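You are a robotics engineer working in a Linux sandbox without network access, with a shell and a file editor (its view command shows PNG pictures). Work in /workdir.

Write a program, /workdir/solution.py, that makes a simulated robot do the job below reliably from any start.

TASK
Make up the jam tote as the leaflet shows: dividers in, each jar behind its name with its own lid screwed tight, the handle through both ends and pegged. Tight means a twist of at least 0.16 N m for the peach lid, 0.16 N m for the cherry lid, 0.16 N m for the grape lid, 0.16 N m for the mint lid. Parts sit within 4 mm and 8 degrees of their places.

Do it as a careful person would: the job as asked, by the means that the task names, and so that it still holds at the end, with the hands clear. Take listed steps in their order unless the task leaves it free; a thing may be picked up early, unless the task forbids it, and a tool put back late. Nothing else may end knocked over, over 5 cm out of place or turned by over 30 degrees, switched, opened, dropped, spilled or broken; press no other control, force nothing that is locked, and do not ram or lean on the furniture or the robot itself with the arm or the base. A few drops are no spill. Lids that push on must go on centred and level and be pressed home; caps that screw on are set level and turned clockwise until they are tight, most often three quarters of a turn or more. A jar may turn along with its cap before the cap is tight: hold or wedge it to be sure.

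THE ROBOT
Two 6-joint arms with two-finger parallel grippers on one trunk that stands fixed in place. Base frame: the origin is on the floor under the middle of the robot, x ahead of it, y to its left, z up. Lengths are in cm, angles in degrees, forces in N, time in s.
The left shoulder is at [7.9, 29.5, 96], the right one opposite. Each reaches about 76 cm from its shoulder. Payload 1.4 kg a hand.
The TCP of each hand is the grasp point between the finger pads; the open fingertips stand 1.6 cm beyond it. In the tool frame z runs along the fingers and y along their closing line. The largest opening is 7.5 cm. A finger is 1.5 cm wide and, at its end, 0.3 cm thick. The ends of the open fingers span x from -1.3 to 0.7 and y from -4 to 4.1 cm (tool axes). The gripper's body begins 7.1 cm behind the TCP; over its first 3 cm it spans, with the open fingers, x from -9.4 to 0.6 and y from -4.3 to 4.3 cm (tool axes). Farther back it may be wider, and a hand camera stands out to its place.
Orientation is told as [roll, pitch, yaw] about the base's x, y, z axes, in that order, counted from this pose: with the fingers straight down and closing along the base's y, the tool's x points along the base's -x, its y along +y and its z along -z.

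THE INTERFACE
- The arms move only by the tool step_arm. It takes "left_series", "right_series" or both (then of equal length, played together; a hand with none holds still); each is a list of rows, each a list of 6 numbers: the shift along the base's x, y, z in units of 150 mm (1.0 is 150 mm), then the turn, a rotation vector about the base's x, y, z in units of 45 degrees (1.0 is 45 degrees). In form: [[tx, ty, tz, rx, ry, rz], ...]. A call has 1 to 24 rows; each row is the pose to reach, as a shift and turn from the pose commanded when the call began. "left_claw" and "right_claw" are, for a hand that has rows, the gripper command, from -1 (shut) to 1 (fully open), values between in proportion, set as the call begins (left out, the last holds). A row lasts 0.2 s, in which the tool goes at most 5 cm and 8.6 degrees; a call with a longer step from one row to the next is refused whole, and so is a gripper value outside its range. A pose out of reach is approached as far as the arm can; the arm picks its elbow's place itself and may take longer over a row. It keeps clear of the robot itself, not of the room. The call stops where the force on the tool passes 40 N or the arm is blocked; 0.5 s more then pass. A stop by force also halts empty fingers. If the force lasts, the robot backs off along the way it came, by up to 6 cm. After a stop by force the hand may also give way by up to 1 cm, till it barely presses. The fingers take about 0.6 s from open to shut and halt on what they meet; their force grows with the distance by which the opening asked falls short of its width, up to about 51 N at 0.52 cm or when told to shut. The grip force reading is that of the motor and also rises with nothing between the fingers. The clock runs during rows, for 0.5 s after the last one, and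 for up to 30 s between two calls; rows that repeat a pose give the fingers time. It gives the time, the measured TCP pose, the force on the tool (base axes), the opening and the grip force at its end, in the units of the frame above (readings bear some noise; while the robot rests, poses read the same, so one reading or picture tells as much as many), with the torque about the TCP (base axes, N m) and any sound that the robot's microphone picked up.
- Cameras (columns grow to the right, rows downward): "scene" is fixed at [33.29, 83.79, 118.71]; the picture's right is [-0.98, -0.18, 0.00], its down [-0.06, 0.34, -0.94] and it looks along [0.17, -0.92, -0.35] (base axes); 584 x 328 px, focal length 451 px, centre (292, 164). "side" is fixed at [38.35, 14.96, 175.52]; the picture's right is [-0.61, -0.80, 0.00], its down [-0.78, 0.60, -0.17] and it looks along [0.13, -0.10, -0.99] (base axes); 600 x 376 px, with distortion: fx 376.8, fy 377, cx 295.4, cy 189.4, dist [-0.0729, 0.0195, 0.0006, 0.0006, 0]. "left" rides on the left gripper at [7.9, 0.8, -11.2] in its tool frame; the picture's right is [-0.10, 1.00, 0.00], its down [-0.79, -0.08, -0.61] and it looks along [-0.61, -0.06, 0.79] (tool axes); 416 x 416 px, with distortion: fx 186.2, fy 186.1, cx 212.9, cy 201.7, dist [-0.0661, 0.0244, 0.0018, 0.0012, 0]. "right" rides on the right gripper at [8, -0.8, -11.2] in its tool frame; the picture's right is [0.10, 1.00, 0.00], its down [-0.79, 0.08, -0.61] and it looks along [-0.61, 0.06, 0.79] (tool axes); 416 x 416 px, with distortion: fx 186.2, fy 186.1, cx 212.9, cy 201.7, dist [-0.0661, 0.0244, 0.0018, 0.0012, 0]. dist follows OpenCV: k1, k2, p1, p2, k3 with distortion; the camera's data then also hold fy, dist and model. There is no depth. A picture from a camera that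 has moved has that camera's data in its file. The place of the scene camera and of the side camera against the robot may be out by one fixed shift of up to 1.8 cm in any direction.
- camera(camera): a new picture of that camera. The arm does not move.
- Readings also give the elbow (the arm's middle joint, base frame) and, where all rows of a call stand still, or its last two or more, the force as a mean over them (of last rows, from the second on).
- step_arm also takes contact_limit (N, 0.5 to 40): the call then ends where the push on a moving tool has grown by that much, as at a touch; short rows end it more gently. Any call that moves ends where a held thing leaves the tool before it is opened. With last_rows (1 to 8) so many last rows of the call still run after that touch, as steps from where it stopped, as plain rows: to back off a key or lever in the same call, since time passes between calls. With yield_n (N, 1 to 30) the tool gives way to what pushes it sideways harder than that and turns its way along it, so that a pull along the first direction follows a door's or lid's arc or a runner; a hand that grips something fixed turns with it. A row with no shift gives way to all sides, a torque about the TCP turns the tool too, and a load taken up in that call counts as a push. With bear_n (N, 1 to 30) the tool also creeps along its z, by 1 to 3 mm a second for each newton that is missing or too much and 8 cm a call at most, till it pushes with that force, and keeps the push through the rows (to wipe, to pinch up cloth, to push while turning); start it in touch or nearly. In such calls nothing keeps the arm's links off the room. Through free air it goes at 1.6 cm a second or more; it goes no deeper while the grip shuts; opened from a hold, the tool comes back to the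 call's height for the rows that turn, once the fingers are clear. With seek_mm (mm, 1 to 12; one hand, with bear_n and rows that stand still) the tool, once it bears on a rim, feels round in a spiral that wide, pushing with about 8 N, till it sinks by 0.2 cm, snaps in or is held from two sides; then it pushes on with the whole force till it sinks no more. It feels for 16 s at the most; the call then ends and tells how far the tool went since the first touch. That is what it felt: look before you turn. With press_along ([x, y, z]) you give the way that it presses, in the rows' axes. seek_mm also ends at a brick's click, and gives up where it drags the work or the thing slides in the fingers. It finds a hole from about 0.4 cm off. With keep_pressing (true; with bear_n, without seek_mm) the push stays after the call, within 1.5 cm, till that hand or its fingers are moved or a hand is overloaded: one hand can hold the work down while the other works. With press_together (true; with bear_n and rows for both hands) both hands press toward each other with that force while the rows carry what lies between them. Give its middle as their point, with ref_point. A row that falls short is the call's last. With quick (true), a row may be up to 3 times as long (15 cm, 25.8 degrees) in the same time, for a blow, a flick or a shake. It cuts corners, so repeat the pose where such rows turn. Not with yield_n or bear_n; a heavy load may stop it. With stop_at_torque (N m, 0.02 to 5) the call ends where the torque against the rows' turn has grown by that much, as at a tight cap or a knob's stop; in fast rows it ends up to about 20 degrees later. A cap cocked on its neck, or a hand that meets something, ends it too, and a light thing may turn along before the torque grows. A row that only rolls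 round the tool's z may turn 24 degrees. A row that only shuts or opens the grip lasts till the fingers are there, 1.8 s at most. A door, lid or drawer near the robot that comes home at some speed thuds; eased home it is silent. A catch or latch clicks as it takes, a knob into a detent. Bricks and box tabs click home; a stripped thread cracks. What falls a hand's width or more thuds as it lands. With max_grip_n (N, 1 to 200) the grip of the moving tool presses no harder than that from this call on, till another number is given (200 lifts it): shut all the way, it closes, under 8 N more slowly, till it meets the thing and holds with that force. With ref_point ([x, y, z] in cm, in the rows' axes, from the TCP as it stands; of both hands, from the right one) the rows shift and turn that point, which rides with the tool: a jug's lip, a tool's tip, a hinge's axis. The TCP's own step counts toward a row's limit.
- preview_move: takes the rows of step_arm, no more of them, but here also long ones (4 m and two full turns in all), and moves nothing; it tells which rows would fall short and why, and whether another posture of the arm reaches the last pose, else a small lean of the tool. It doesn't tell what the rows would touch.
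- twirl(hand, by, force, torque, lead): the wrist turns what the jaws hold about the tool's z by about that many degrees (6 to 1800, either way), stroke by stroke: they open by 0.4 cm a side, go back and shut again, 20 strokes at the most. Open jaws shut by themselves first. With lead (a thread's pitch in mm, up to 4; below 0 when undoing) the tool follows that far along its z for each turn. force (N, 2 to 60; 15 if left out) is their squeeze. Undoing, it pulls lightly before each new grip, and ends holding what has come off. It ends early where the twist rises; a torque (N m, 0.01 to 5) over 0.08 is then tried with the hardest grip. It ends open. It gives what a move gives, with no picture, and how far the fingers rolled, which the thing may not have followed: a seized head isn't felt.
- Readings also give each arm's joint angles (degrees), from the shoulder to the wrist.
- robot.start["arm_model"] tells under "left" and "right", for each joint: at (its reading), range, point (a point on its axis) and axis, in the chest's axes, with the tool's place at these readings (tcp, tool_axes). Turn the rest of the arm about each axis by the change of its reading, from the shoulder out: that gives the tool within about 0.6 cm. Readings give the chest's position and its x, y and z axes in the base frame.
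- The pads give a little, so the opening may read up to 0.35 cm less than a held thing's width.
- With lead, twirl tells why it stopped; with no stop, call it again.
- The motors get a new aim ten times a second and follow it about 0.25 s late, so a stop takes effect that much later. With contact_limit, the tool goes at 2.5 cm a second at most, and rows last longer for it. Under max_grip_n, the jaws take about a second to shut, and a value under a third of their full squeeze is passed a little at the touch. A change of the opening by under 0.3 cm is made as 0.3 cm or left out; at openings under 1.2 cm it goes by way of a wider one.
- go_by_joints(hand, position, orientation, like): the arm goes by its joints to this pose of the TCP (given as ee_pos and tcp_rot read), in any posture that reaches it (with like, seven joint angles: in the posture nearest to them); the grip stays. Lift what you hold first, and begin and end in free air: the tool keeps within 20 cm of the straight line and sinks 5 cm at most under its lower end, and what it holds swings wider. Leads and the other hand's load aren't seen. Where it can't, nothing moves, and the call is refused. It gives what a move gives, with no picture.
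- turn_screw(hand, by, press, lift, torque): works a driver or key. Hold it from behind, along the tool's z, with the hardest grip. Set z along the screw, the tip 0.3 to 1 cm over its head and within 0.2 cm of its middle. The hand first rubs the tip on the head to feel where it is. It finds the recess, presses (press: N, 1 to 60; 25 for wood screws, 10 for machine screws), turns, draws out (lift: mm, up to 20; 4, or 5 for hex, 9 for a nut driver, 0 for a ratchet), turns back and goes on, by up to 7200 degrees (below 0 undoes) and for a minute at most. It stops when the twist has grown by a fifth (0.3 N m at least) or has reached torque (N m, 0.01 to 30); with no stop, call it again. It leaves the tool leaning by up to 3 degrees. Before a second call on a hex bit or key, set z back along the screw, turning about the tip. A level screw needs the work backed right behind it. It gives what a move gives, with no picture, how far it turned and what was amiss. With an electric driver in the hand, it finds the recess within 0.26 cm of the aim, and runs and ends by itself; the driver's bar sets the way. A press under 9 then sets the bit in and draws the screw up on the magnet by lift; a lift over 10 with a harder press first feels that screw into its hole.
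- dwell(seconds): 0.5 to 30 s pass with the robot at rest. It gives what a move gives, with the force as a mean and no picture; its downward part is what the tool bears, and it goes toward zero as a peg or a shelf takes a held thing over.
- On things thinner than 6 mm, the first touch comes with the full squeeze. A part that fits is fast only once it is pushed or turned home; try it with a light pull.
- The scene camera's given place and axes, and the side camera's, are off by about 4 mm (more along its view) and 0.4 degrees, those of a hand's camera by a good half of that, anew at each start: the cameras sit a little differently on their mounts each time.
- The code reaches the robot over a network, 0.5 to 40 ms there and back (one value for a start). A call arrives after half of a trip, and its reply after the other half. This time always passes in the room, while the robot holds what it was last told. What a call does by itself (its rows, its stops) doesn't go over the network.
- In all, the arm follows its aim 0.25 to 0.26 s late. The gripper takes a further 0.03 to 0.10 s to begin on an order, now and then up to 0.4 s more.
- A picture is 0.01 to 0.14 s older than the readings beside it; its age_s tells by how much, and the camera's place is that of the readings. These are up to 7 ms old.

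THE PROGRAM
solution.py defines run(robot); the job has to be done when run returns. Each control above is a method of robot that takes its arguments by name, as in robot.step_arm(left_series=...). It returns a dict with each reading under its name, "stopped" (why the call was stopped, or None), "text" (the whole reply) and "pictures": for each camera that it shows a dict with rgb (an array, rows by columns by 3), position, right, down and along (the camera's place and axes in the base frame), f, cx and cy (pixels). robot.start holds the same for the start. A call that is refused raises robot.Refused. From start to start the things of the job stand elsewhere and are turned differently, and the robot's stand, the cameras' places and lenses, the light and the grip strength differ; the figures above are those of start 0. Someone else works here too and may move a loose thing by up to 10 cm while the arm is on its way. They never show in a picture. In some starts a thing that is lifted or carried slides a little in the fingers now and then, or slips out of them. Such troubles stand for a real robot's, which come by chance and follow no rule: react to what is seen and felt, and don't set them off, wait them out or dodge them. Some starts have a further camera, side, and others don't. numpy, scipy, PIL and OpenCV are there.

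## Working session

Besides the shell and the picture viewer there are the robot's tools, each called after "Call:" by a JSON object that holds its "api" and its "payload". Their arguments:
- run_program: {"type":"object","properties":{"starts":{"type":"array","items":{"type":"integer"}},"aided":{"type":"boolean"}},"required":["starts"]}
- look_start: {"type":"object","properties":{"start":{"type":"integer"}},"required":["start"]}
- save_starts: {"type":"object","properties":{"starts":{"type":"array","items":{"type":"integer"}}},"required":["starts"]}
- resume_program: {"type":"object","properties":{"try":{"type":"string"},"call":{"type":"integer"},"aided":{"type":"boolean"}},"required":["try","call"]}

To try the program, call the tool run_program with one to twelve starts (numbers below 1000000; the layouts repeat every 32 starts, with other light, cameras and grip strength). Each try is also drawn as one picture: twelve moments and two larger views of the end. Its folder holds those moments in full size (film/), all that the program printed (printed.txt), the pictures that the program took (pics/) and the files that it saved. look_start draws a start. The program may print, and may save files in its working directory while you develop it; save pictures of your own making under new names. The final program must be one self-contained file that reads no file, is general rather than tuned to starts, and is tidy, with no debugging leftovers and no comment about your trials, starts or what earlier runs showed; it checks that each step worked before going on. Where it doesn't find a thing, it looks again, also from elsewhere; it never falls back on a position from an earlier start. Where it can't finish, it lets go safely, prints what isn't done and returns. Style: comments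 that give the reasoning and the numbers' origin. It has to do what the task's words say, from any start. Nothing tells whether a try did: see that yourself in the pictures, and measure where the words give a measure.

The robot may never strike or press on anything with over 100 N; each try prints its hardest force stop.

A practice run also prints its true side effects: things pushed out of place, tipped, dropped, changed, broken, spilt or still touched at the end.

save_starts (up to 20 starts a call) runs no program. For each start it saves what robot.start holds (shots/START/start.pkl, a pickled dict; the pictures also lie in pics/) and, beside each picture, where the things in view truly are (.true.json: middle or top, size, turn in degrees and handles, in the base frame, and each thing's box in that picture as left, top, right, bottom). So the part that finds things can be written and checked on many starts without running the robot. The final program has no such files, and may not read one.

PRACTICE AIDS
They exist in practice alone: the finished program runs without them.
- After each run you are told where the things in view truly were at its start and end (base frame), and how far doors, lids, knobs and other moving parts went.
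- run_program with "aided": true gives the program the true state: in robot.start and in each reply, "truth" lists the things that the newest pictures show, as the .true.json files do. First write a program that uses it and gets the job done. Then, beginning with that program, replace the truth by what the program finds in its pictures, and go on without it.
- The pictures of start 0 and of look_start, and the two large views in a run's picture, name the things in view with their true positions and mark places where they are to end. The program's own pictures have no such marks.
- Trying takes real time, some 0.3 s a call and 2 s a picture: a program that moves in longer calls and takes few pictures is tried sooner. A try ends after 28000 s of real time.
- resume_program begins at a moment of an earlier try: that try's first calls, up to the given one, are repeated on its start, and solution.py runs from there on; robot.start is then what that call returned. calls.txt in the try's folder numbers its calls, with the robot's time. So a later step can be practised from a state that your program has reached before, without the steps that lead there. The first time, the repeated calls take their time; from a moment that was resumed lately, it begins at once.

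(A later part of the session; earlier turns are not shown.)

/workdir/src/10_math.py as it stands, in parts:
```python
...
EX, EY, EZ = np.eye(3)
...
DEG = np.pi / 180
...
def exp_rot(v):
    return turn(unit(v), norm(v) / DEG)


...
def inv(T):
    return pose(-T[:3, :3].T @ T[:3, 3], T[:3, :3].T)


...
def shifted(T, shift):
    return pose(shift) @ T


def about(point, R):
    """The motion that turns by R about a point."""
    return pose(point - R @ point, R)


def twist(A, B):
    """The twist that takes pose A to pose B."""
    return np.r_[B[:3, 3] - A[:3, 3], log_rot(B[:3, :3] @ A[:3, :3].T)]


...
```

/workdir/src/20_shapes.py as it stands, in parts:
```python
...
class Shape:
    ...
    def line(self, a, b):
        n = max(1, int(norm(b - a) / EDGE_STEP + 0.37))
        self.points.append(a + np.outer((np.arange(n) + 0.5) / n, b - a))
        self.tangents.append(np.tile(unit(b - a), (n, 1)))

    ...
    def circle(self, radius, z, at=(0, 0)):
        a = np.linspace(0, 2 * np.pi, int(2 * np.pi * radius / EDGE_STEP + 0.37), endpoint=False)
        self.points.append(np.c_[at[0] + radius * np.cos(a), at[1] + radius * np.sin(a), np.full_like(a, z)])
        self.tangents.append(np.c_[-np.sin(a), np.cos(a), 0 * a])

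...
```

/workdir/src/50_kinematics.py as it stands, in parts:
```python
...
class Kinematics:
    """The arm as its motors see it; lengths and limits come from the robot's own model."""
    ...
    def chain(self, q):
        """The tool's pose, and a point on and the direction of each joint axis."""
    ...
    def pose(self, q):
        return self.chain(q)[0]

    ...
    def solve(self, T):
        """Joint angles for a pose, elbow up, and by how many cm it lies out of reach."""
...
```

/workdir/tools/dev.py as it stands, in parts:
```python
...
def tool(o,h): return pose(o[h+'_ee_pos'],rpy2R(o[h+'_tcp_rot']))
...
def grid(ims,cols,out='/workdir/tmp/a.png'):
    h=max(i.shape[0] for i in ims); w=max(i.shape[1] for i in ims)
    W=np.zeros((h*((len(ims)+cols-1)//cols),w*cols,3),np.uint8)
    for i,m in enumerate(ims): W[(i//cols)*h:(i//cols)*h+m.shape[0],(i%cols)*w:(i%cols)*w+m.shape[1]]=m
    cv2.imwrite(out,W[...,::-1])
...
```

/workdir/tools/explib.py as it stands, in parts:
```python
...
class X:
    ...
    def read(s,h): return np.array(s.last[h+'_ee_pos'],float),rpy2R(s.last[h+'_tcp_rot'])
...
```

```bash
cd /workdir && cat tools/dev.py tools/x2.py tools/mont.py
```

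```text
import pickle, sys, os, json, time
import glob
for f in sorted(glob.glob('/workdir/src/*.py')): exec(compile(open(f).read(),f,'exec'))
np.set_printoptions(suppress=True,linewidth=200,precision=2)
def rpy2R(r): return Rotation.from_euler('xyz',r,degrees=True).as_matrix()@FINGERS_DOWN
def tool(o,h): return pose(o[h+'_ee_pos'],rpy2R(o[h+'_tcp_rot']))
def draw(pic,cam,scene,scale=3,crop=None,match=None,k=0):
    im=cv2.resize(pic.rgb.astype(np.uint8),None,fx=scale,fy=scale,interpolation=cv2.INTER_CUBIC)
    if match is None:
        e=Edges(pic,cam,scene,range(len(scene)),2.0,0.4); px=e.pixels; hit=np.ones(len(px))
    else:
        match.linearise(); n=np.cumsum([0]+[len(e.owner) for e in match.edges]); px=match.edges[k].pixels; hit=match.hit[n[k]:n[k+1]]
    for p,h in zip(px,hit):
        cv2.circle(im,tuple(np.round(((p+.5)*scale-.5)*4).astype(int)),3,(0,255,0) if h>.4 else (255,0,255),-1,cv2.LINE_AA,2)
    if crop: im=im[crop[1]*scale:crop[3]*scale,crop[0]*scale:crop[2]*scale]
    return im
def grid(ims,cols,out='/workdir/tmp/a.png'):
    h=max(i.shape[0] for i in ims); w=max(i.shape[1] for i in ims)
    W=np.zeros((h*((len(ims)+cols-1)//cols),w*cols,3),np.uint8)
    for i,m in enumerate(ims): W[(i//cols)*h:(i//cols)*h+m.shape[0],(i%cols)*w:(i%cols)*w+m.shape[1]]=m
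    cv2.imwrite(out,W[...,::-1])
def shots(run):
    L=pickle.load(open(f'/workdir/runs/{run}/log.pkl','rb'))
    return L[0][2],[(a['camera'],Picture(o['pictures'][a['camera']]),a['last'],a) for n,a,o in L if n=='camera']


import pickle
np.set_printoptions(suppress=True,linewidth=200,precision=2)
def rpy2R(r): return Rotation.from_euler('xyz',r,degrees=True).as_matrix()@FINGERS_DOWN
def tool(o,h): return pose(o[h+'_ee_pos'],rpy2R(o[h+'_tcp_rot']))
class X:
    def __init__(s,robot):
        s.r=robot; s.o=robot.start; s.K={h:Kinematics(robot.start,h) for h in('left','right')}
        s.c={h:s.K[h].solve(tool(s.o,h))[0] for h in s.K}; s.log=[('start',{},robot.start)]
    def q(s,h): return s.K[h].solve(tool(s.o,h))[0]
    def rows(s,tag,Q,**kw):
        n=len(next(iter(Q.values())))
        for i in range(0,n,24):
            for h,q in Q.items():
                T0=s.K[h].pose(s.c[h]); kw[h+'_series']=[(twist(T0,T)/([15]*3+[45*DEG]*3)).tolist() for T in s.K[h].pose(np.array(q[i:i+24]))]
                s.c[h]=np.array(q[i:i+24][-1])
            s.o=s.r.step_arm(**kw)
            if s.o['stopped'] or 'reach' in s.o['text']: print('!!',tag,s.o['stopped'],s.o['text'][-300:])
        s.log.append((tag,{h:np.array(q) for h,q in Q.items()},s.o))
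    def go(s,tag,G,**kw):
        for n in range(2,80):
            u=np.arange(n+1)/n; u=u*u*(3-2*u); Q={h:s.c[h]+np.outer(u,g-s.c[h]) for h,g in G.items()}
            if all(norm(x[:3])<4.5 and norm(x[3:])<8*DEG for h in Q for T in [s.K[h].pose(Q[h])] for x in [twist(a,b) for a,b in zip(T,T[1:])]): break
        s.rows(tag,{h:list(q[1:]) for h,q in Q.items()},**kw)
    def save(s): pickle.dump(s.log,open('log.pkl','wb'))
def run(robot):
    global x
    try: work(robot)
    except Exception as e: print("ERR",repr(e))
    x.save()
def work(robot):
    global x
    x=X(robot); rng=np.random.default_rng(1); S={'left':1,'right':-1}
    def sample(h):
        while 1:
            az=rng.uniform(-12,10)*S[h]; r=rng.uniform(38,66); K=x.K[h]
            q,_=K.solve(pose((6+r*np.cos(az*DEG),K.base[1]+r*np.sin(az*DEG),rng.uniform(93,99)),aimed(az+rng.uniform(-35,35),rng.uniform(0,50))))
            if K.leeway(q)>8 and r<62: return q
    for i in range(22):
        G={h:sample(h) for h in S}; x.go('far',G)
        x.go('near',{h:G[h]+rng.choice([-1,1],6)*[2,4.5,4,4,4,4]*[1,0,1,1,1,1]-[0,4.5,0,0,0,0] for h in S})
    G={h:x.K[h].solve(pose((56,S[h]*16,94),aimed(0,35)))[0] for h in S}; x.go('post',G)
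    back=np.array([1.5,-4,2.5,-3.2,2.5,2.5])
    for name,prof in(('one',[1,1,0]),('three',[1,1,.5,.15,0]),('slow',[1,1,.6,.4,.27,.15,.07,0])):
        for i in range(12): x.rows('rep '+name,{h:[G[h]+.04*i+back*u for u in prof] for h in S})
    for name,prof in(('one',[1,0]),('three',[1,.5,.15,0])):
        for i in range(10): x.rows('wrist '+name,{h:[G[h]+(.44+.05*i*np.array([0,0,0,1,1,0]))+back*[0,0,0,1,1,0]*u for u in prof] for h in S})
    h='right'; K=x.K[h]
    for course,tilt in((0,30),(40,45)):
        x.go('above',{h:K.solve(pose((52,-42,88),aimed(course,tilt)))[0]},right_claw=-1)
        for z in(80,77,76,75,74,73,72,71,70,69,68,69,70,71,72,73,75,80,88):
            x.go('press',{h:K.solve(pose((52,-42,z),aimed(course,tilt)))[0]})
            if abs(x.o['right_ft_force'][2])>25: break
    x.save()
import sys
from PIL import Image, ImageDraw
# mont.py out scale cols crop(l,t,r,b|-) files...
out,sc,cols,crop=sys.argv[1],float(sys.argv[2]),int(sys.argv[3]),sys.argv[4]; F=sys.argv[5:]
ims=[]
for f in F:
    im=Image.open(f).convert('RGB')
    if crop!='-': im=im.crop(tuple(map(int,crop.split(','))))
    im=im.resize((int(im.width*sc),int(im.height*sc)),Image.BICUBIC); ImageDraw.Draw(im).text((3,3),f.split('/')[-1],fill=(255,255,0)); ims.append(im)
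w=max(i.width for i in ims); h=max(i.height for i in ims)
W=Image.new('RGB',(w*cols,h*((len(ims)+cols-1)//cols)))
for i,im in enumerate(ims): W.paste(im,((i%cols)*w,(i//cols)*h))
W.save(out)
```

View /workdir/start0/pics/000_scene.png

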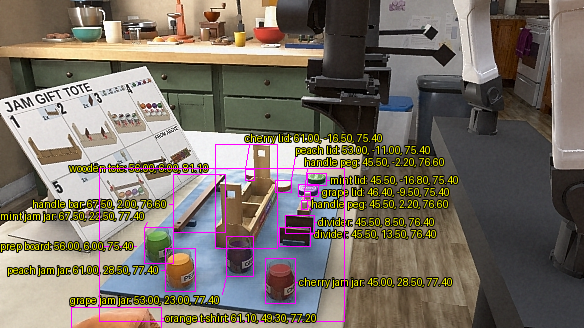

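View /workdir/start0/pics/000_side.png

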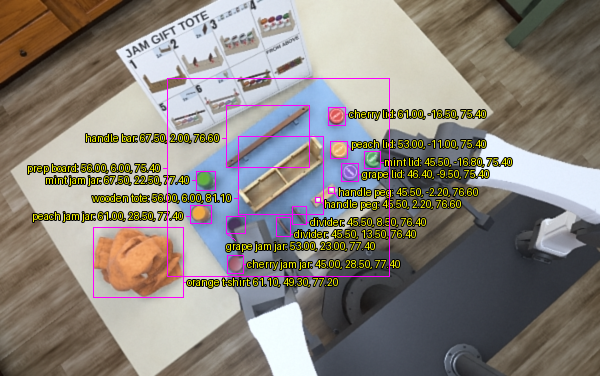

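```bash
cd /workdir && ls runs/005_start0 runs/005_start0/pics | head -50; python3 tools/mont.py tmp/a.png 1 4 - $(ls runs/005_start0/pics/*.png | sed -n '1,30p' | awk 'NR%2==1' | head -12); cat tmp/e1.py tmp/e2.py tmp/a2.py tmp/a3.py tmp/feas.py
```

```text
runs/005_start0:
calls.txt
film
film.png
log.pkl
pics
printed.txt
solution.py

runs/005_start0/pics:
000_left.json
000_left.png
000_right.json
000_right.png
000_scene.json
000_scene.png
000_side.json
000_side.png
005_left.json
005_left.png
009_left.json
009_left.png
013_left.json
013_left.png
016_left.json
016_left.png
019_left.json
019_left.png
023_left.json
023_left.png
027_left.json
027_left.png
030_left.json
030_left.png
032_left.json
032_left.png
036_left.json
036_left.png
039_left.json
039_left.png
043_left.json
043_left.png
047_left.json
047_left.png
051_left.json
051_left.png
058_right.json
058_right.png
062_right.json
062_right.png
exec(open('/workdir/tmp/t1.py').read().split("if __name__")[0]); exec(open('tools/kin.py').read().replace('def rpy2R','def _rpy2R'))
ns={'__name__':'x'}; exec(open('tmp/f1.py').read().split('probs=[]')[0],ns)
P.update(json.load(open('tmp/geo.json'))); P.update(L=11.2,W=3.25,H=12.6,end=.8,wall=.8,wallH=3.8,midH=3.8,sh0=3.8,sh1=5,post=1.8,holeW=.8,hole0=10,hole1=11.4,restY0=-12.5,restY1=4.5,restW=.5,barH=.6,barW=.7,dvH=3.2,dvL=2.8,dvT=.2,lidH=1.2,mid=.2,slotY=5.3,slotW=.27,floor=.6)
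TH=things(P); out=[]
for run in('005_start0','007_start0'):
  st,S=shots(run); K={h:Kin(st,h) for h in('left','right')}
  for h in K:
    V=[s for s in S if s[0]==h]
    if not V: continue
    fr=Free((8,0,-11.2),np.diag([.2]*3+[.25*DEG]*3))
    views=[(Placed(pic,inv(tool(o,h))@pic.told,[fr]),ns['hand'](ns['F'],np.eye(4),o[h+'_finger_gap'],[])) for _,pic,o,a in V if o[h+'_finger_gap']>1][:14]
    m=Match(views); m.search(); m.refine(); print(run,h,'mount',fr.spread@fr.z*[1,1,1,57,57,57],m.support())
    for _,pic,o,a in V:
        Tt=B@tool(o,h); C=fr.motion()@inv(tool(o,h))@pic.told
        f=Free(Tt[:3,3],np.diag([.9]*3+[3*DEG]*3)); cam=Placed(pic,Tt@C,[f])
        sc=[Placed(s,T,name=n,measure=n!='jar') for n,s,T in TH]+[Placed(gripper(o[h+'_finger_gap']),Tt,[f],measure=False)]
        m=Match([(cam,sc)]); m.search(); m.search(scale=.3); m.refine(); T=inv(B)@f.motion()@Tt
        q=np.array(o[h+'_joint angles'])[IDX]; qt,e=K[h].ik(T[:3,3],T[:3,:3],q)
        x=twist(tool(o,h),T)*[1,1,1,57.3,57.3,57.3]
        print(q.round(0),'dq',qt-q,'tw',x,'cmd-q',(a['q'][h]-q).round(1),'%.2f %d'%m.support(),'%.2f'%f.sigma(Tt[:3,3],np.eye(3)))
        out.append(dict(run=run,h=h,q=q,T=T,cov=f.cov,sup=m.support(),cmd=a['q'][h],read=tool(o,h)))
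pickle.dump(out,open('tmp/err.pkl','wb'))
exec(open('/workdir/tools/dev.py').read()); exec(open('tools/kin.py').read().replace('def rpy2R','def _rpy2R'))
from scipy.optimize import least_squares
D=pickle.load(open('tmp/err.pkl','rb')); st=pickle.load(open('shots/0/start.pkl','rb'))
def model(K,x,d):
    q=d['q']; p,R,P,A=K.fk(q,True)
    pts=[(P[1]+P[2])/2,(P[2]+P[3])/2,P[4],(P[5]+p)/2-2.2*R[:,0]]; m=[1.5,1.0,.8,.8]; first=[1,2,3,5]
    tau=np.array([sum(mm*9.81*np.cross((c-P[j])/100,-EZ)@A[j] for c,mm,f in zip(pts,m,first) if f>=j) for j in range(6)])
    dq=x[:6]+x[12:18]*tau+x[24:30]*np.clip((d['cmd']-q)/.5,-1,1)+x[30:36]*np.radians(q-[20,40,90,0,90,0])
    p,R,P,A=K.fk(q+dq,True)
    p=p+x[36]*unit(P[2]-P[1])+x[37]*unit(P[3]-P[2])
    T=pose(p,R); T=about(P[0],exp_rot(x[9:12]*DEG))@T; T=shifted(T,x[6:9])
    return T@pose(x[18:21],exp_rot(x[21:24]*DEG))
for h in('left','right'):
    K=Kin(st,h); V=[d for d in D if d['h']==h and d['sup'][1]>200 and d['sup'][0]>.6 and d['cov'][0,0]<.1 and d['cov'][1,1]<.1]
    for name,on in(('off',[]),('+base',['b']),('+comp',['c']),('+len',['l']),('+gear',['g']),('+b,c',['b','c']),('+b,c,t',['b','c','t']),('+b,c,t,l',list('bctl')),('+b,c,t,p',list('bctp')),('all',list('bctlpg'))):
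        s=np.full(38,1e-5); s[:6]=3
        if 'b' in on: s[6:9]=1; s[9:12]=1
        if 'c' in on: s[12:18]=.5
        if 't' in on: s[18:21]=.1; s[21:24]=.3
        if 'p' in on: s[24:30]=.2
        if 'g' in on: s[30:36]=.5
        if 'l' in on: s[36:]=.3
        res=lambda x:np.array([twist(model(K,x,d),d['T'])*[1,1,1,57.3,57.3,57.3] for d in V])
        r=least_squares(lambda z:np.r_[(res(z*s)/[.06,.06,.06,.15,.15,.15]).ravel(),z],np.zeros(38),max_nfev=5); x=r.x*s
        print(h,name,len(V),'rms',np.sqrt((res(x)**2).mean(0)),'max',np.abs(res(x)).max(0))
        if name in('off','+b,c','all'): print('   off',x[:6],'base',x[6:12],'comp',x[12:18],'\n   tool',x[18:24],'play',x[24:30],'gear',x[30:36],'len',x[36:])
exec(open('/workdir/tools/dev.py').read())
def gravity(K,q):
    T,P,A=K.chain(q); pts=[(P[1]+P[2])/2,(P[2]+P[3])/2,P[4],P[5]+7*A[5]]; m=[1.5,1.0,.8,.8]; first=[1,2,3,5]
    return np.array([sum(mm*9.81*np.cross((c-P[j])/100,-EZ)@A[j] for c,mm,f in zip(pts,m,first) if f>=j) for j in range(6)])
for s in(0,1,2):
  L=pickle.load(open(f'runs/010_start{s}/log.pkl','rb')); st=L[0][2]
  for h in('left','right'):
    K=Kinematics(st,h); prev=None; D=[]; R={}
    for tag,Q,o in L[1:]:
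        if h not in Q: continue
        q=K.solve(tool(o,h))[0]; c=Q[h][-1]
        if tag in('far','near') and prev is not None: D.append((c-q,q-prev,gravity(K,q),tag=='near'))
        if tag.startswith(('rep','wrist')): R.setdefault(tag,[]).append((c-q,(K.pose(c)-tool(o,h))[:3,3]))
        if tag=='press' and s==1:
            w=np.r_[np.array(o[h+'_ft_force'])/100,o[h+'_wrist_torque']]; print('  press z',K.pose(c)[2,3].round(1),o[h+'_ee_pos'],'F',o[h+'_ft_force'],'lag',c-q,'tau',-K.jacobian(q).T@w/DEG)
        prev=q
    lag,mv,g,near=map(np.array,zip(*D)); out=[]
    for j in range(6):
        k=np.abs(mv[:,j])>1; d=np.sign(mv[k,j]); A=np.c_[d*0+1,g[k,j],d,d*np.abs(g[k,j])]
        c=np.linalg.solve(A.T@A+np.diag([0,.05,0,.05]),A.T@lag[k,j]); out.append('[%.2f %.2f %.2f %.2f|%.2f]'%(*c,np.std(lag[k,j]-A@c)))
    print(s,h,*out)
    if s==0 and h=='left': print('g range',g.min(0),g.max(0))
    for t,v in R.items():
        a=np.array([x[0] for x in v])[1:]; p=np.array([x[1] for x in v])[1:]; print('    ',t,'lag',a.mean(0),'sd',a.std(0),'pos sd',p.std(0))
exec(open('/workdir/tmp/a2.py').read().split('for s in(0,1,2)')[0])
for s in(0,1,2):
  L=pickle.load(open(f'runs/010_start{s}/log.pkl','rb')); st=L[0][2]
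  for h in('left','right'):
    K=Kinematics(st,h); prev=None; A=[];Y=[];JJ=[]
    for tag,Q,o in L[1:]:
        if h not in Q: continue
        q=K.solve(tool(o,h))[0]; c=Q[h][-1]
        if tag in('far','near') and prev is not None:
            g=gravity(K,q); d=np.sign(q-prev); Ji=np.linalg.inv(K.jacobian(q)); Ji[:,3:]=Ji[:,3:]@K.pose(q)[:3,:3]*DEG; v=(Q[h][-1]-Q[h][-3]) if len(Q[h])>2 else q-prev
            for j in range(6):
                if abs(q-prev)[j]>1:
                    e=np.eye(6)[j]; A.append(np.r_[Ji[j],e*g[j],e*d[j],e*d[j]*abs(g[j]),e*v[j]]); Y.append((c-q)[j]); JJ.append(j)
        prev=q
    A=np.array(A);Y=np.array(Y);JJ=np.array(JJ)
    x=np.linalg.solve(A.T@A/.15**2+np.diag(1/np.r_[[.5]*3,[1]*3,[.1]*6,[1]*6,[.1]*6,[.2]*6]**2),A.T@Y/.15**2); r=Y-A@x
    print(s,h,'c',x[:6],'grav',x[7:10],'w',x[12:18],'wl',x[19:22],'v',x[24:],'res',np.array([r[JJ==j].std() for j in range(6)]),st[h+'_tcp_rot'])
exec(open('/workdir/tools/dev.py').read())
st=pickle.load(open('shots/0/start.pkl','rb')); KK={h:Kinematics(st,h) for h in('left','right')}
def clear(Ts,balls,scene):
    W=(np.einsum('nij,mj->nmi',Ts[:,:3,:3],balls[:,:3])+Ts[:,None,:3,3]).reshape(-1,3); r=np.tile(balls[:,3],len(Ts)); d=np.full(len(W),9.)
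    for s,T in scene: d=np.minimum(d,s.distance(apply(inv(T),W),r+1)-r)
    return d.reshape(len(Ts),-1).min(1)
def runs(C,ok):
    out=[];i=0
    while i<len(C):
        if ok[i]:
            j=i
            while j+1<len(C) and ok[j+1]: j+=1
            out.append((C[i],C[j])); i=j
        i+=1
    return out
if __name__=='__main__':
  X=float(sys.argv[1]); C=np.arange(-170,171,5)
  for y0 in(6,-9):
    TT=pose((X,y0,74.8))
    for f in FLAVOURS:
        sc=[(TOTE,TT),(BOARD,pose((56,y0,74.8)))]+[(GLASS,TT@pose((0,CELL_Y[g],.6))) for g in FLAVOURS if g!=f]
        for h,K in KK.items():
            res=[]
            for th in range(-30,70,5):
                R=aimed(C,th); t=th*DEG
                corner=np.array([np.clip(.07+th*.02,-.45,.6),0,1.55])
                low=max(1.55*np.cos(t)+.63*np.sin(t),1.55*np.cos(t)-.48*np.sin(t))
                p=apply(TT,(0,CELL_Y[f],4.95))-R@corner; p[:,2]=74.8+4.95+low
                Ts=poses(p,R); q,_=K.solve(Ts); ok=K.leeway(q)>4
                if ok.any():
                    ok[ok]=clear(Ts[ok],hand_balls(5.0),sc)>0.03
                    res+=[(b-a,th,a,b) for a,b in runs(C,ok)]
            res.sort(reverse=True); print(y0,f,h,' '.join(f'{th}:[{a},{b}]' for w,th,a,b in res[:5]))
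```

View /workdir/tmp/a.png

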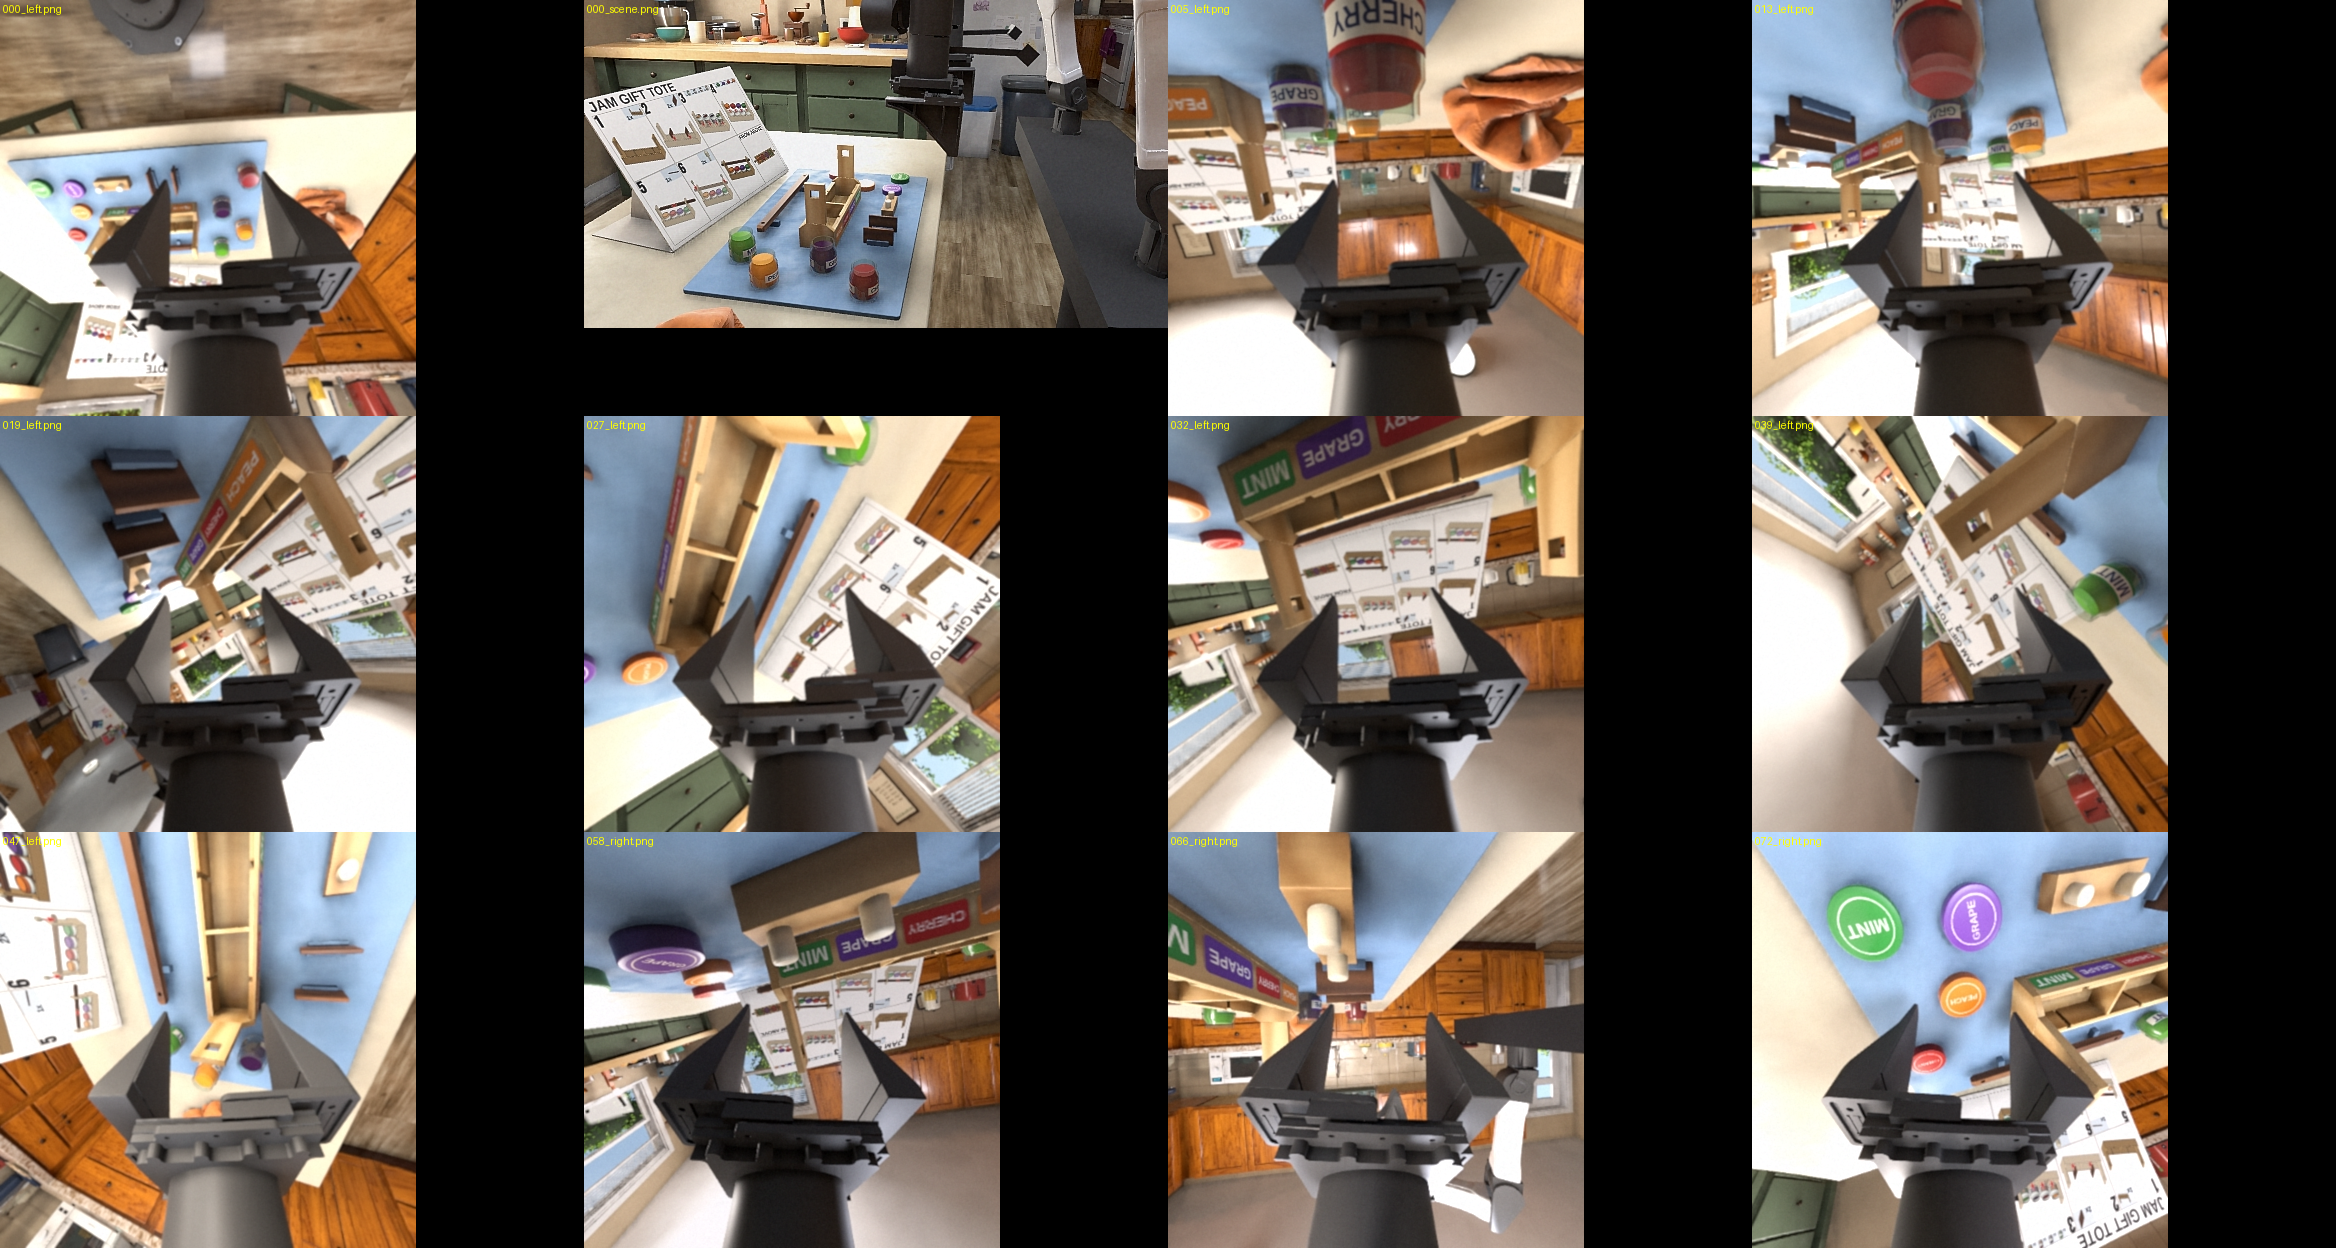

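```bash
cd /workdir && cat >> src/50_kinematics.py <<'EOF'

    def gravity(self, q):
        """The torque (N m) that the arm's weight puts on each joint, from rough link masses."""
        _, P, A = self.chain(q)
        links = ((1, 1.5, (P[..., 1, :] + P[..., 2, :]) / 2), (2, 1.0, (P[..., 2, :] + P[..., 3, :]) / 2),
                 (3, 0.8, P[..., 4, :]), (5, 0.8, P[..., 5, :] + 7 * A[..., 5, :]))
        return sum((np.arange(6) <= last) * kg * 0.0981 * (np.cross(EZ, centre[..., None, :] - P) * A).sum(-1)
                   for last, kg, centre in links)
EOF
cat > tmp/c1.py <<'EOF'
exec(open('/workdir/tools/dev.py').read())
from scipy.optimize import least_squares
D=pickle.load(open('tmp/err.pkl','rb')); st=pickle.load(open('shots/0/start.pkl','rb'))
print(st['pictures']['left']['right'],st['pictures']['left']['position'])
for h in('left','right'):
    K=Kinematics(st,h); print(K.low,K.high,K.lengths,K.tip,K.base)
    V=[d for d in D if d['h']==h and d['sup'][1]>200 and d['sup'][0]>.6 and d['cov'][0,0]<.1 and d['cov'][1,1]<.1]
    q0=np.array([K.solve(d['read'])[0] for d in V]); qq=np.array([d['q'] for d in V]); sg=np.sign([np.corrcoef(q0[:,j],qq[:,j])[0,1] for j in range(6)])
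    S=np.clip(np.array([d['cmd']-d['q'] for d in V])*sg/.5,-1,1); G=K.gravity(q0)
    def res(x):
        T=about(K.base,exp_rot(x[9:12]*DEG))@K.pose(q0+x[:6]+x[12:18]*G+x[24:30]*S)@pose(x[18:21],exp_rot(x[21:24]*DEG))
        return np.array([twist(shifted(t,x[6:9]),d['T'])*[1,1,1,57.3,57.3,57.3] for t,d in zip(T,V)])
    s=np.r_[[3]*6,[1]*6,[.5]*6,[.1]*3,[.3]*3,[.2]*6]
    r=least_squares(lambda z:np.r_[(res(z*s)/[.06,.06,.06,.15,.15,.15]).ravel(),z],np.zeros(30)); x=r.x*s; sd=np.sqrt(np.diag(np.linalg.inv(r.jac.T@r.jac)))*s
    print(h,len(V),np.sqrt((res(x)**2).mean(0))); print(x.reshape(5,6)); print(sd.reshape(5,6)); print('G',G.min(0),G.max(0))
EOF
OMP_NUM_THREADS=1 python3 tmp/c1.py; OMP_NUM_THREADS=1 python3 tmp/a3.py; python3 - <<'EOF'
import pickle
L=pickle.load(open('/workdir/runs/010_start0/log.pkl','rb'))
print(L[5][2]['text']); print(L[5][2].keys()); print(L[0][2].keys())
EOF
```

```text
[ 0.11  0.99 -0.01] [ 25.24  22.4  109.43]
[-173.03 -178.     14.    -74.24  -88.   -118.01] [147.97  28.   161.25 101.76  88.   117.99] [ 2.   26.4  25.23  7.4 ] [ 4.4   0.   16.62] [ 6.01 30.   96.  ]
left 43 [0.05 0.06 0.03 0.08 0.11 0.08]
[[-0.71  0.47 -0.22 -0.5  -2.82 -3.42]
 [-0.15 -0.18 -0.11 -0.11 -0.95 -0.08]
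 [-0.    0.03  0.07  0.31  0.73  0.  ]
 [-0.04  0.08  0.    0.01  0.14 -0.09]
 [-0.21 -0.04 -0.02 -0.06 -0.1  -0.06]]
[[0.95 0.24 0.13 0.1  0.05 0.29]
 [0.04 0.03 0.05 0.06 0.14 0.95]
 [0.5  0.01 0.02 0.06 0.2  0.5 ]
 [0.02 0.03 0.02 0.04 0.03 0.29]
 [0.02 0.01 0.02 0.02 0.03 0.03]]
G [ 0.    4.24  3.01 -0.17 -0.36 -0.  ] [ 0.   13.78  6.22  1.63  0.24  0.  ]
[-148.02 -178.01   14.    -74.25  -88.   -118.  ] [172.98  27.99 161.25 101.75  88.   118.  ] [ 2.   26.4  25.22  7.4 ] [ 4.4  -0.   16.63] [  5.99 -30.    96.  ]
right 13 [0.07 0.06 0.03 0.08 0.11 0.1 ]
[[ 0.7   1.82 -0.98  3.19  1.96 -2.73]
 [ 1.03  0.09  0.01 -0.41 -1.12  0.08]
 [ 0.   -0.    0.06  0.32  0.78  0.  ]
 [-0.06  0.07  0.14 -0.08 -0.12 -0.07]
 [-0.22 -0.11 -0.07 -0.01 -0.1  -0.03]]
[[0.95 0.59 0.39 0.19 0.08 0.3 ]
 [0.06 0.06 0.16 0.1  0.17 0.95]
 [0.5  0.03 0.08 0.11 0.23 0.5 ]
 [0.03 0.03 0.04 0.05 0.05 0.29]
 [0.04 0.08 0.05 0.09 0.04 0.06]]
G [ 0.    8.16  4.07  0.02 -0.22 -0.  ] [ 0.   14.28  6.2   1.51  0.39  0.  ]
0 left c [-0.19 -0.07  0.24  0.05 -0.23 -0.04] grav [ 0.05 -0.12  0.03] w [ 0.37  0.25 -0.59  0.95  0.58  0.84] wl [0.12 0.24 0.17] v [-0.02 -0.03  0.04  0.11  0.12  0.05] res [0.14 0.25 0.43 0.23 0.19 0.19] [-0.7, -0.1, -0.4]
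0 right c [ 0.05 -0.02 -0.2   0.16 -0.03  0.01] grav [-0.02 -0.07  0.33] w [0.52 0.9  1.13 0.92 0.87 0.77] wl [ 0.09 -0.02  0.05] v [-0.09 -0.1   0.03  0.04  0.09  0.05] res [0.1  0.28 0.39 0.32 0.19 0.17] [0.7, 0.4, 0.7]
1 left c [ 0.04 -0.04  0.06  0.06 -0.18 -0.01] grav [-0.01 -0.03  0.11] w [ 0.58  0.59 -0.67  0.64  0.79  0.89] wl [0.08 0.25 0.33] v [-0.07  0.    0.04  0.12  0.06  0.02] res [0.1  0.24 0.48 0.25 0.15 0.16] [0.3, 1.0, 0.6]
1 right c [ 0.15  0.02  0.03 -0.01 -0.15  0.04] grav [-0.03  0.02  0.07] w [0.36 0.97 0.34 1.04 1.05 0.86] wl [0.08 0.08 0.12] v [-0.02 -0.1   0.06  0.05  0.04  0.07] res [0.09 0.2  0.27 0.26 0.21 0.15] [0.5, -0.1, 0.5]
2 left c [ 0.06 -0.06  0.01  0.04 -0.09  0.06] grav [-0.01 -0.02  0.11] w [ 0.5   0.86 -0.1   0.57  0.82  0.95] wl [0.07 0.18 0.27] v [-0.04 -0.02  0.03  0.14  0.09  0.06] res [0.1  0.21 0.41 0.23 0.16 0.16] [0.1, 0.9, 0.8]
2 right c [ 0.01 -0.02 -0.01  0.06 -0.06  0.02] grav [-0.02 -0.03  0.17] w [ 0.52  0.43 -0.06  0.92  0.81  1.  ] wl [0.12 0.16 0.16] v [-0.05 -0.06  0.06  0.09  0.08  0.04] res [0.08 0.19 0.36 0.22 0.18 0.15] [0.7, 0.3, 0.8]
clock: 9.3
left_ee_pos: [48.51, 32.85, 97.54]
left_tcp_rot: [0.1, -38.5, 16.1]
left_ft_force: [2.6, -0.3, 0.4]
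left_wrist_torque: [-0.04, -0.02, -0.02]
left_finger_gap: 7.51
left_gripper_force: 0.1
left_joint angles: [-1.5, 9.4, 0.0, 101.0, 32.0, 99.2, 11.5]
left_elbow: [12.29, 30.19, 121.98]
right_ee_pos: [55.43, -36.73, 95.14]
right_tcp_rot: [-2.0, -32.2, -40.0]
right_ft_force: [3.7, -0.4, 0.3]
right_wrist_torque: [0.01, 0.03, -0.03]
right_finger_gap: 7.51
right_gripper_force: 0.0
right_joint angles: [-3.7, 36.1, 0.0, 65.7, 52.4, 110.1, 32.2]
right_elbow: [23.51, -31.1, 117.29]
left joints allow a turn about the tool's z of: [130.0, -110.0]
right joints allow a turn about the tool's z of: [80.0, -150.0]
chest position: [-0.0, 0.0, 96.0]
chest axes: [[1.0, 0.0, 0.0], [0.0, 1.0, 0.0], [0.0, 0.0, 1.0]]
dict_keys(['stopped', 'text', 'clock', 'left_ee_pos', 'left_tcp_rot', 'left_ft_force', 'left_wrist_torque', 'left_finger_gap', 'left_gripper_force', 'left_joint angles', 'left_elbow', 'right_ee_pos', 'right_tcp_rot', 'right_ft_force', 'right_wrist_torque', 'right_finger_gap', 'right_gripper_force', 'right_joint angles', 'right_elbow', "left joints allow a turn about the tool's z of", "right joints allow a turn about the tool's z of", 'chest position', 'chest axes', 'pictures'])
dict_keys(['stopped', 'text', 'clock', 'left_ee_pos', 'left_tcp_rot', 'left_ft_force', 'left_wrist_torque', 'left_finger_gap', 'left_gripper_force', 'left_joint angles', 'left_elbow', 'right_ee_pos', 'right_tcp_rot', 'right_ft_force', 'right_wrist_torque', 'right_finger_gap', 'right_gripper_force', 'right_joint angles', 'right_elbow', 'chest position', 'chest axes', 'pictures', 'arm_model'])
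```

```bash
cd /workdir && cat > tmp/a4.py <<'EOF'
exec(open('/workdir/tools/dev.py').read())
ims=[]
for s in(0,1,2):
  L=pickle.load(open(f'runs/010_start{s}/log.pkl','rb')); st=L[0][2]
  for h in('left','right'):
    K=Kinematics(st,h); prev=None; D=[]
    for tag,Q,o in L[1:]:
        if h not in Q: continue
        q=K.solve(tool(o,h))[0]; c=Q[h][-1]
        if tag in('far','near') and prev is not None: D.append((c-q,q-prev,q,tag=='near'))
        prev=q
    lag,mv,q,near=map(np.array,zip(*D))
    for j in(1,2,3):
        im=np.full((300,400,3),255,np.uint8); x=q[:,j]; x=(x-x.min())/(np.ptp(x))*380+10
        for y in range(-3,4): cv2.line(im,(0,150-45*y),(400,150-45*y),(200,200,200))
        for a,b,m,n in zip(x,lag[:,j],mv[:,j],near): cv2.circle(im,(int(a),int(150-45*b)),int(2+min(abs(m),30)/6),(255,0,0) if m>0 else (0,0,255),1 if n else -1)
        cv2.putText(im,f'{s}{h} j{j+1} {q[:,j].min():.0f}..{q[:,j].max():.0f}',(5,15),0,.5,(0,0,0)); ims.append(im)
grid(ims,6)
EOF
OMP_NUM_THREADS=1 python3 tmp/a4.py
```

```text
(no output)
```

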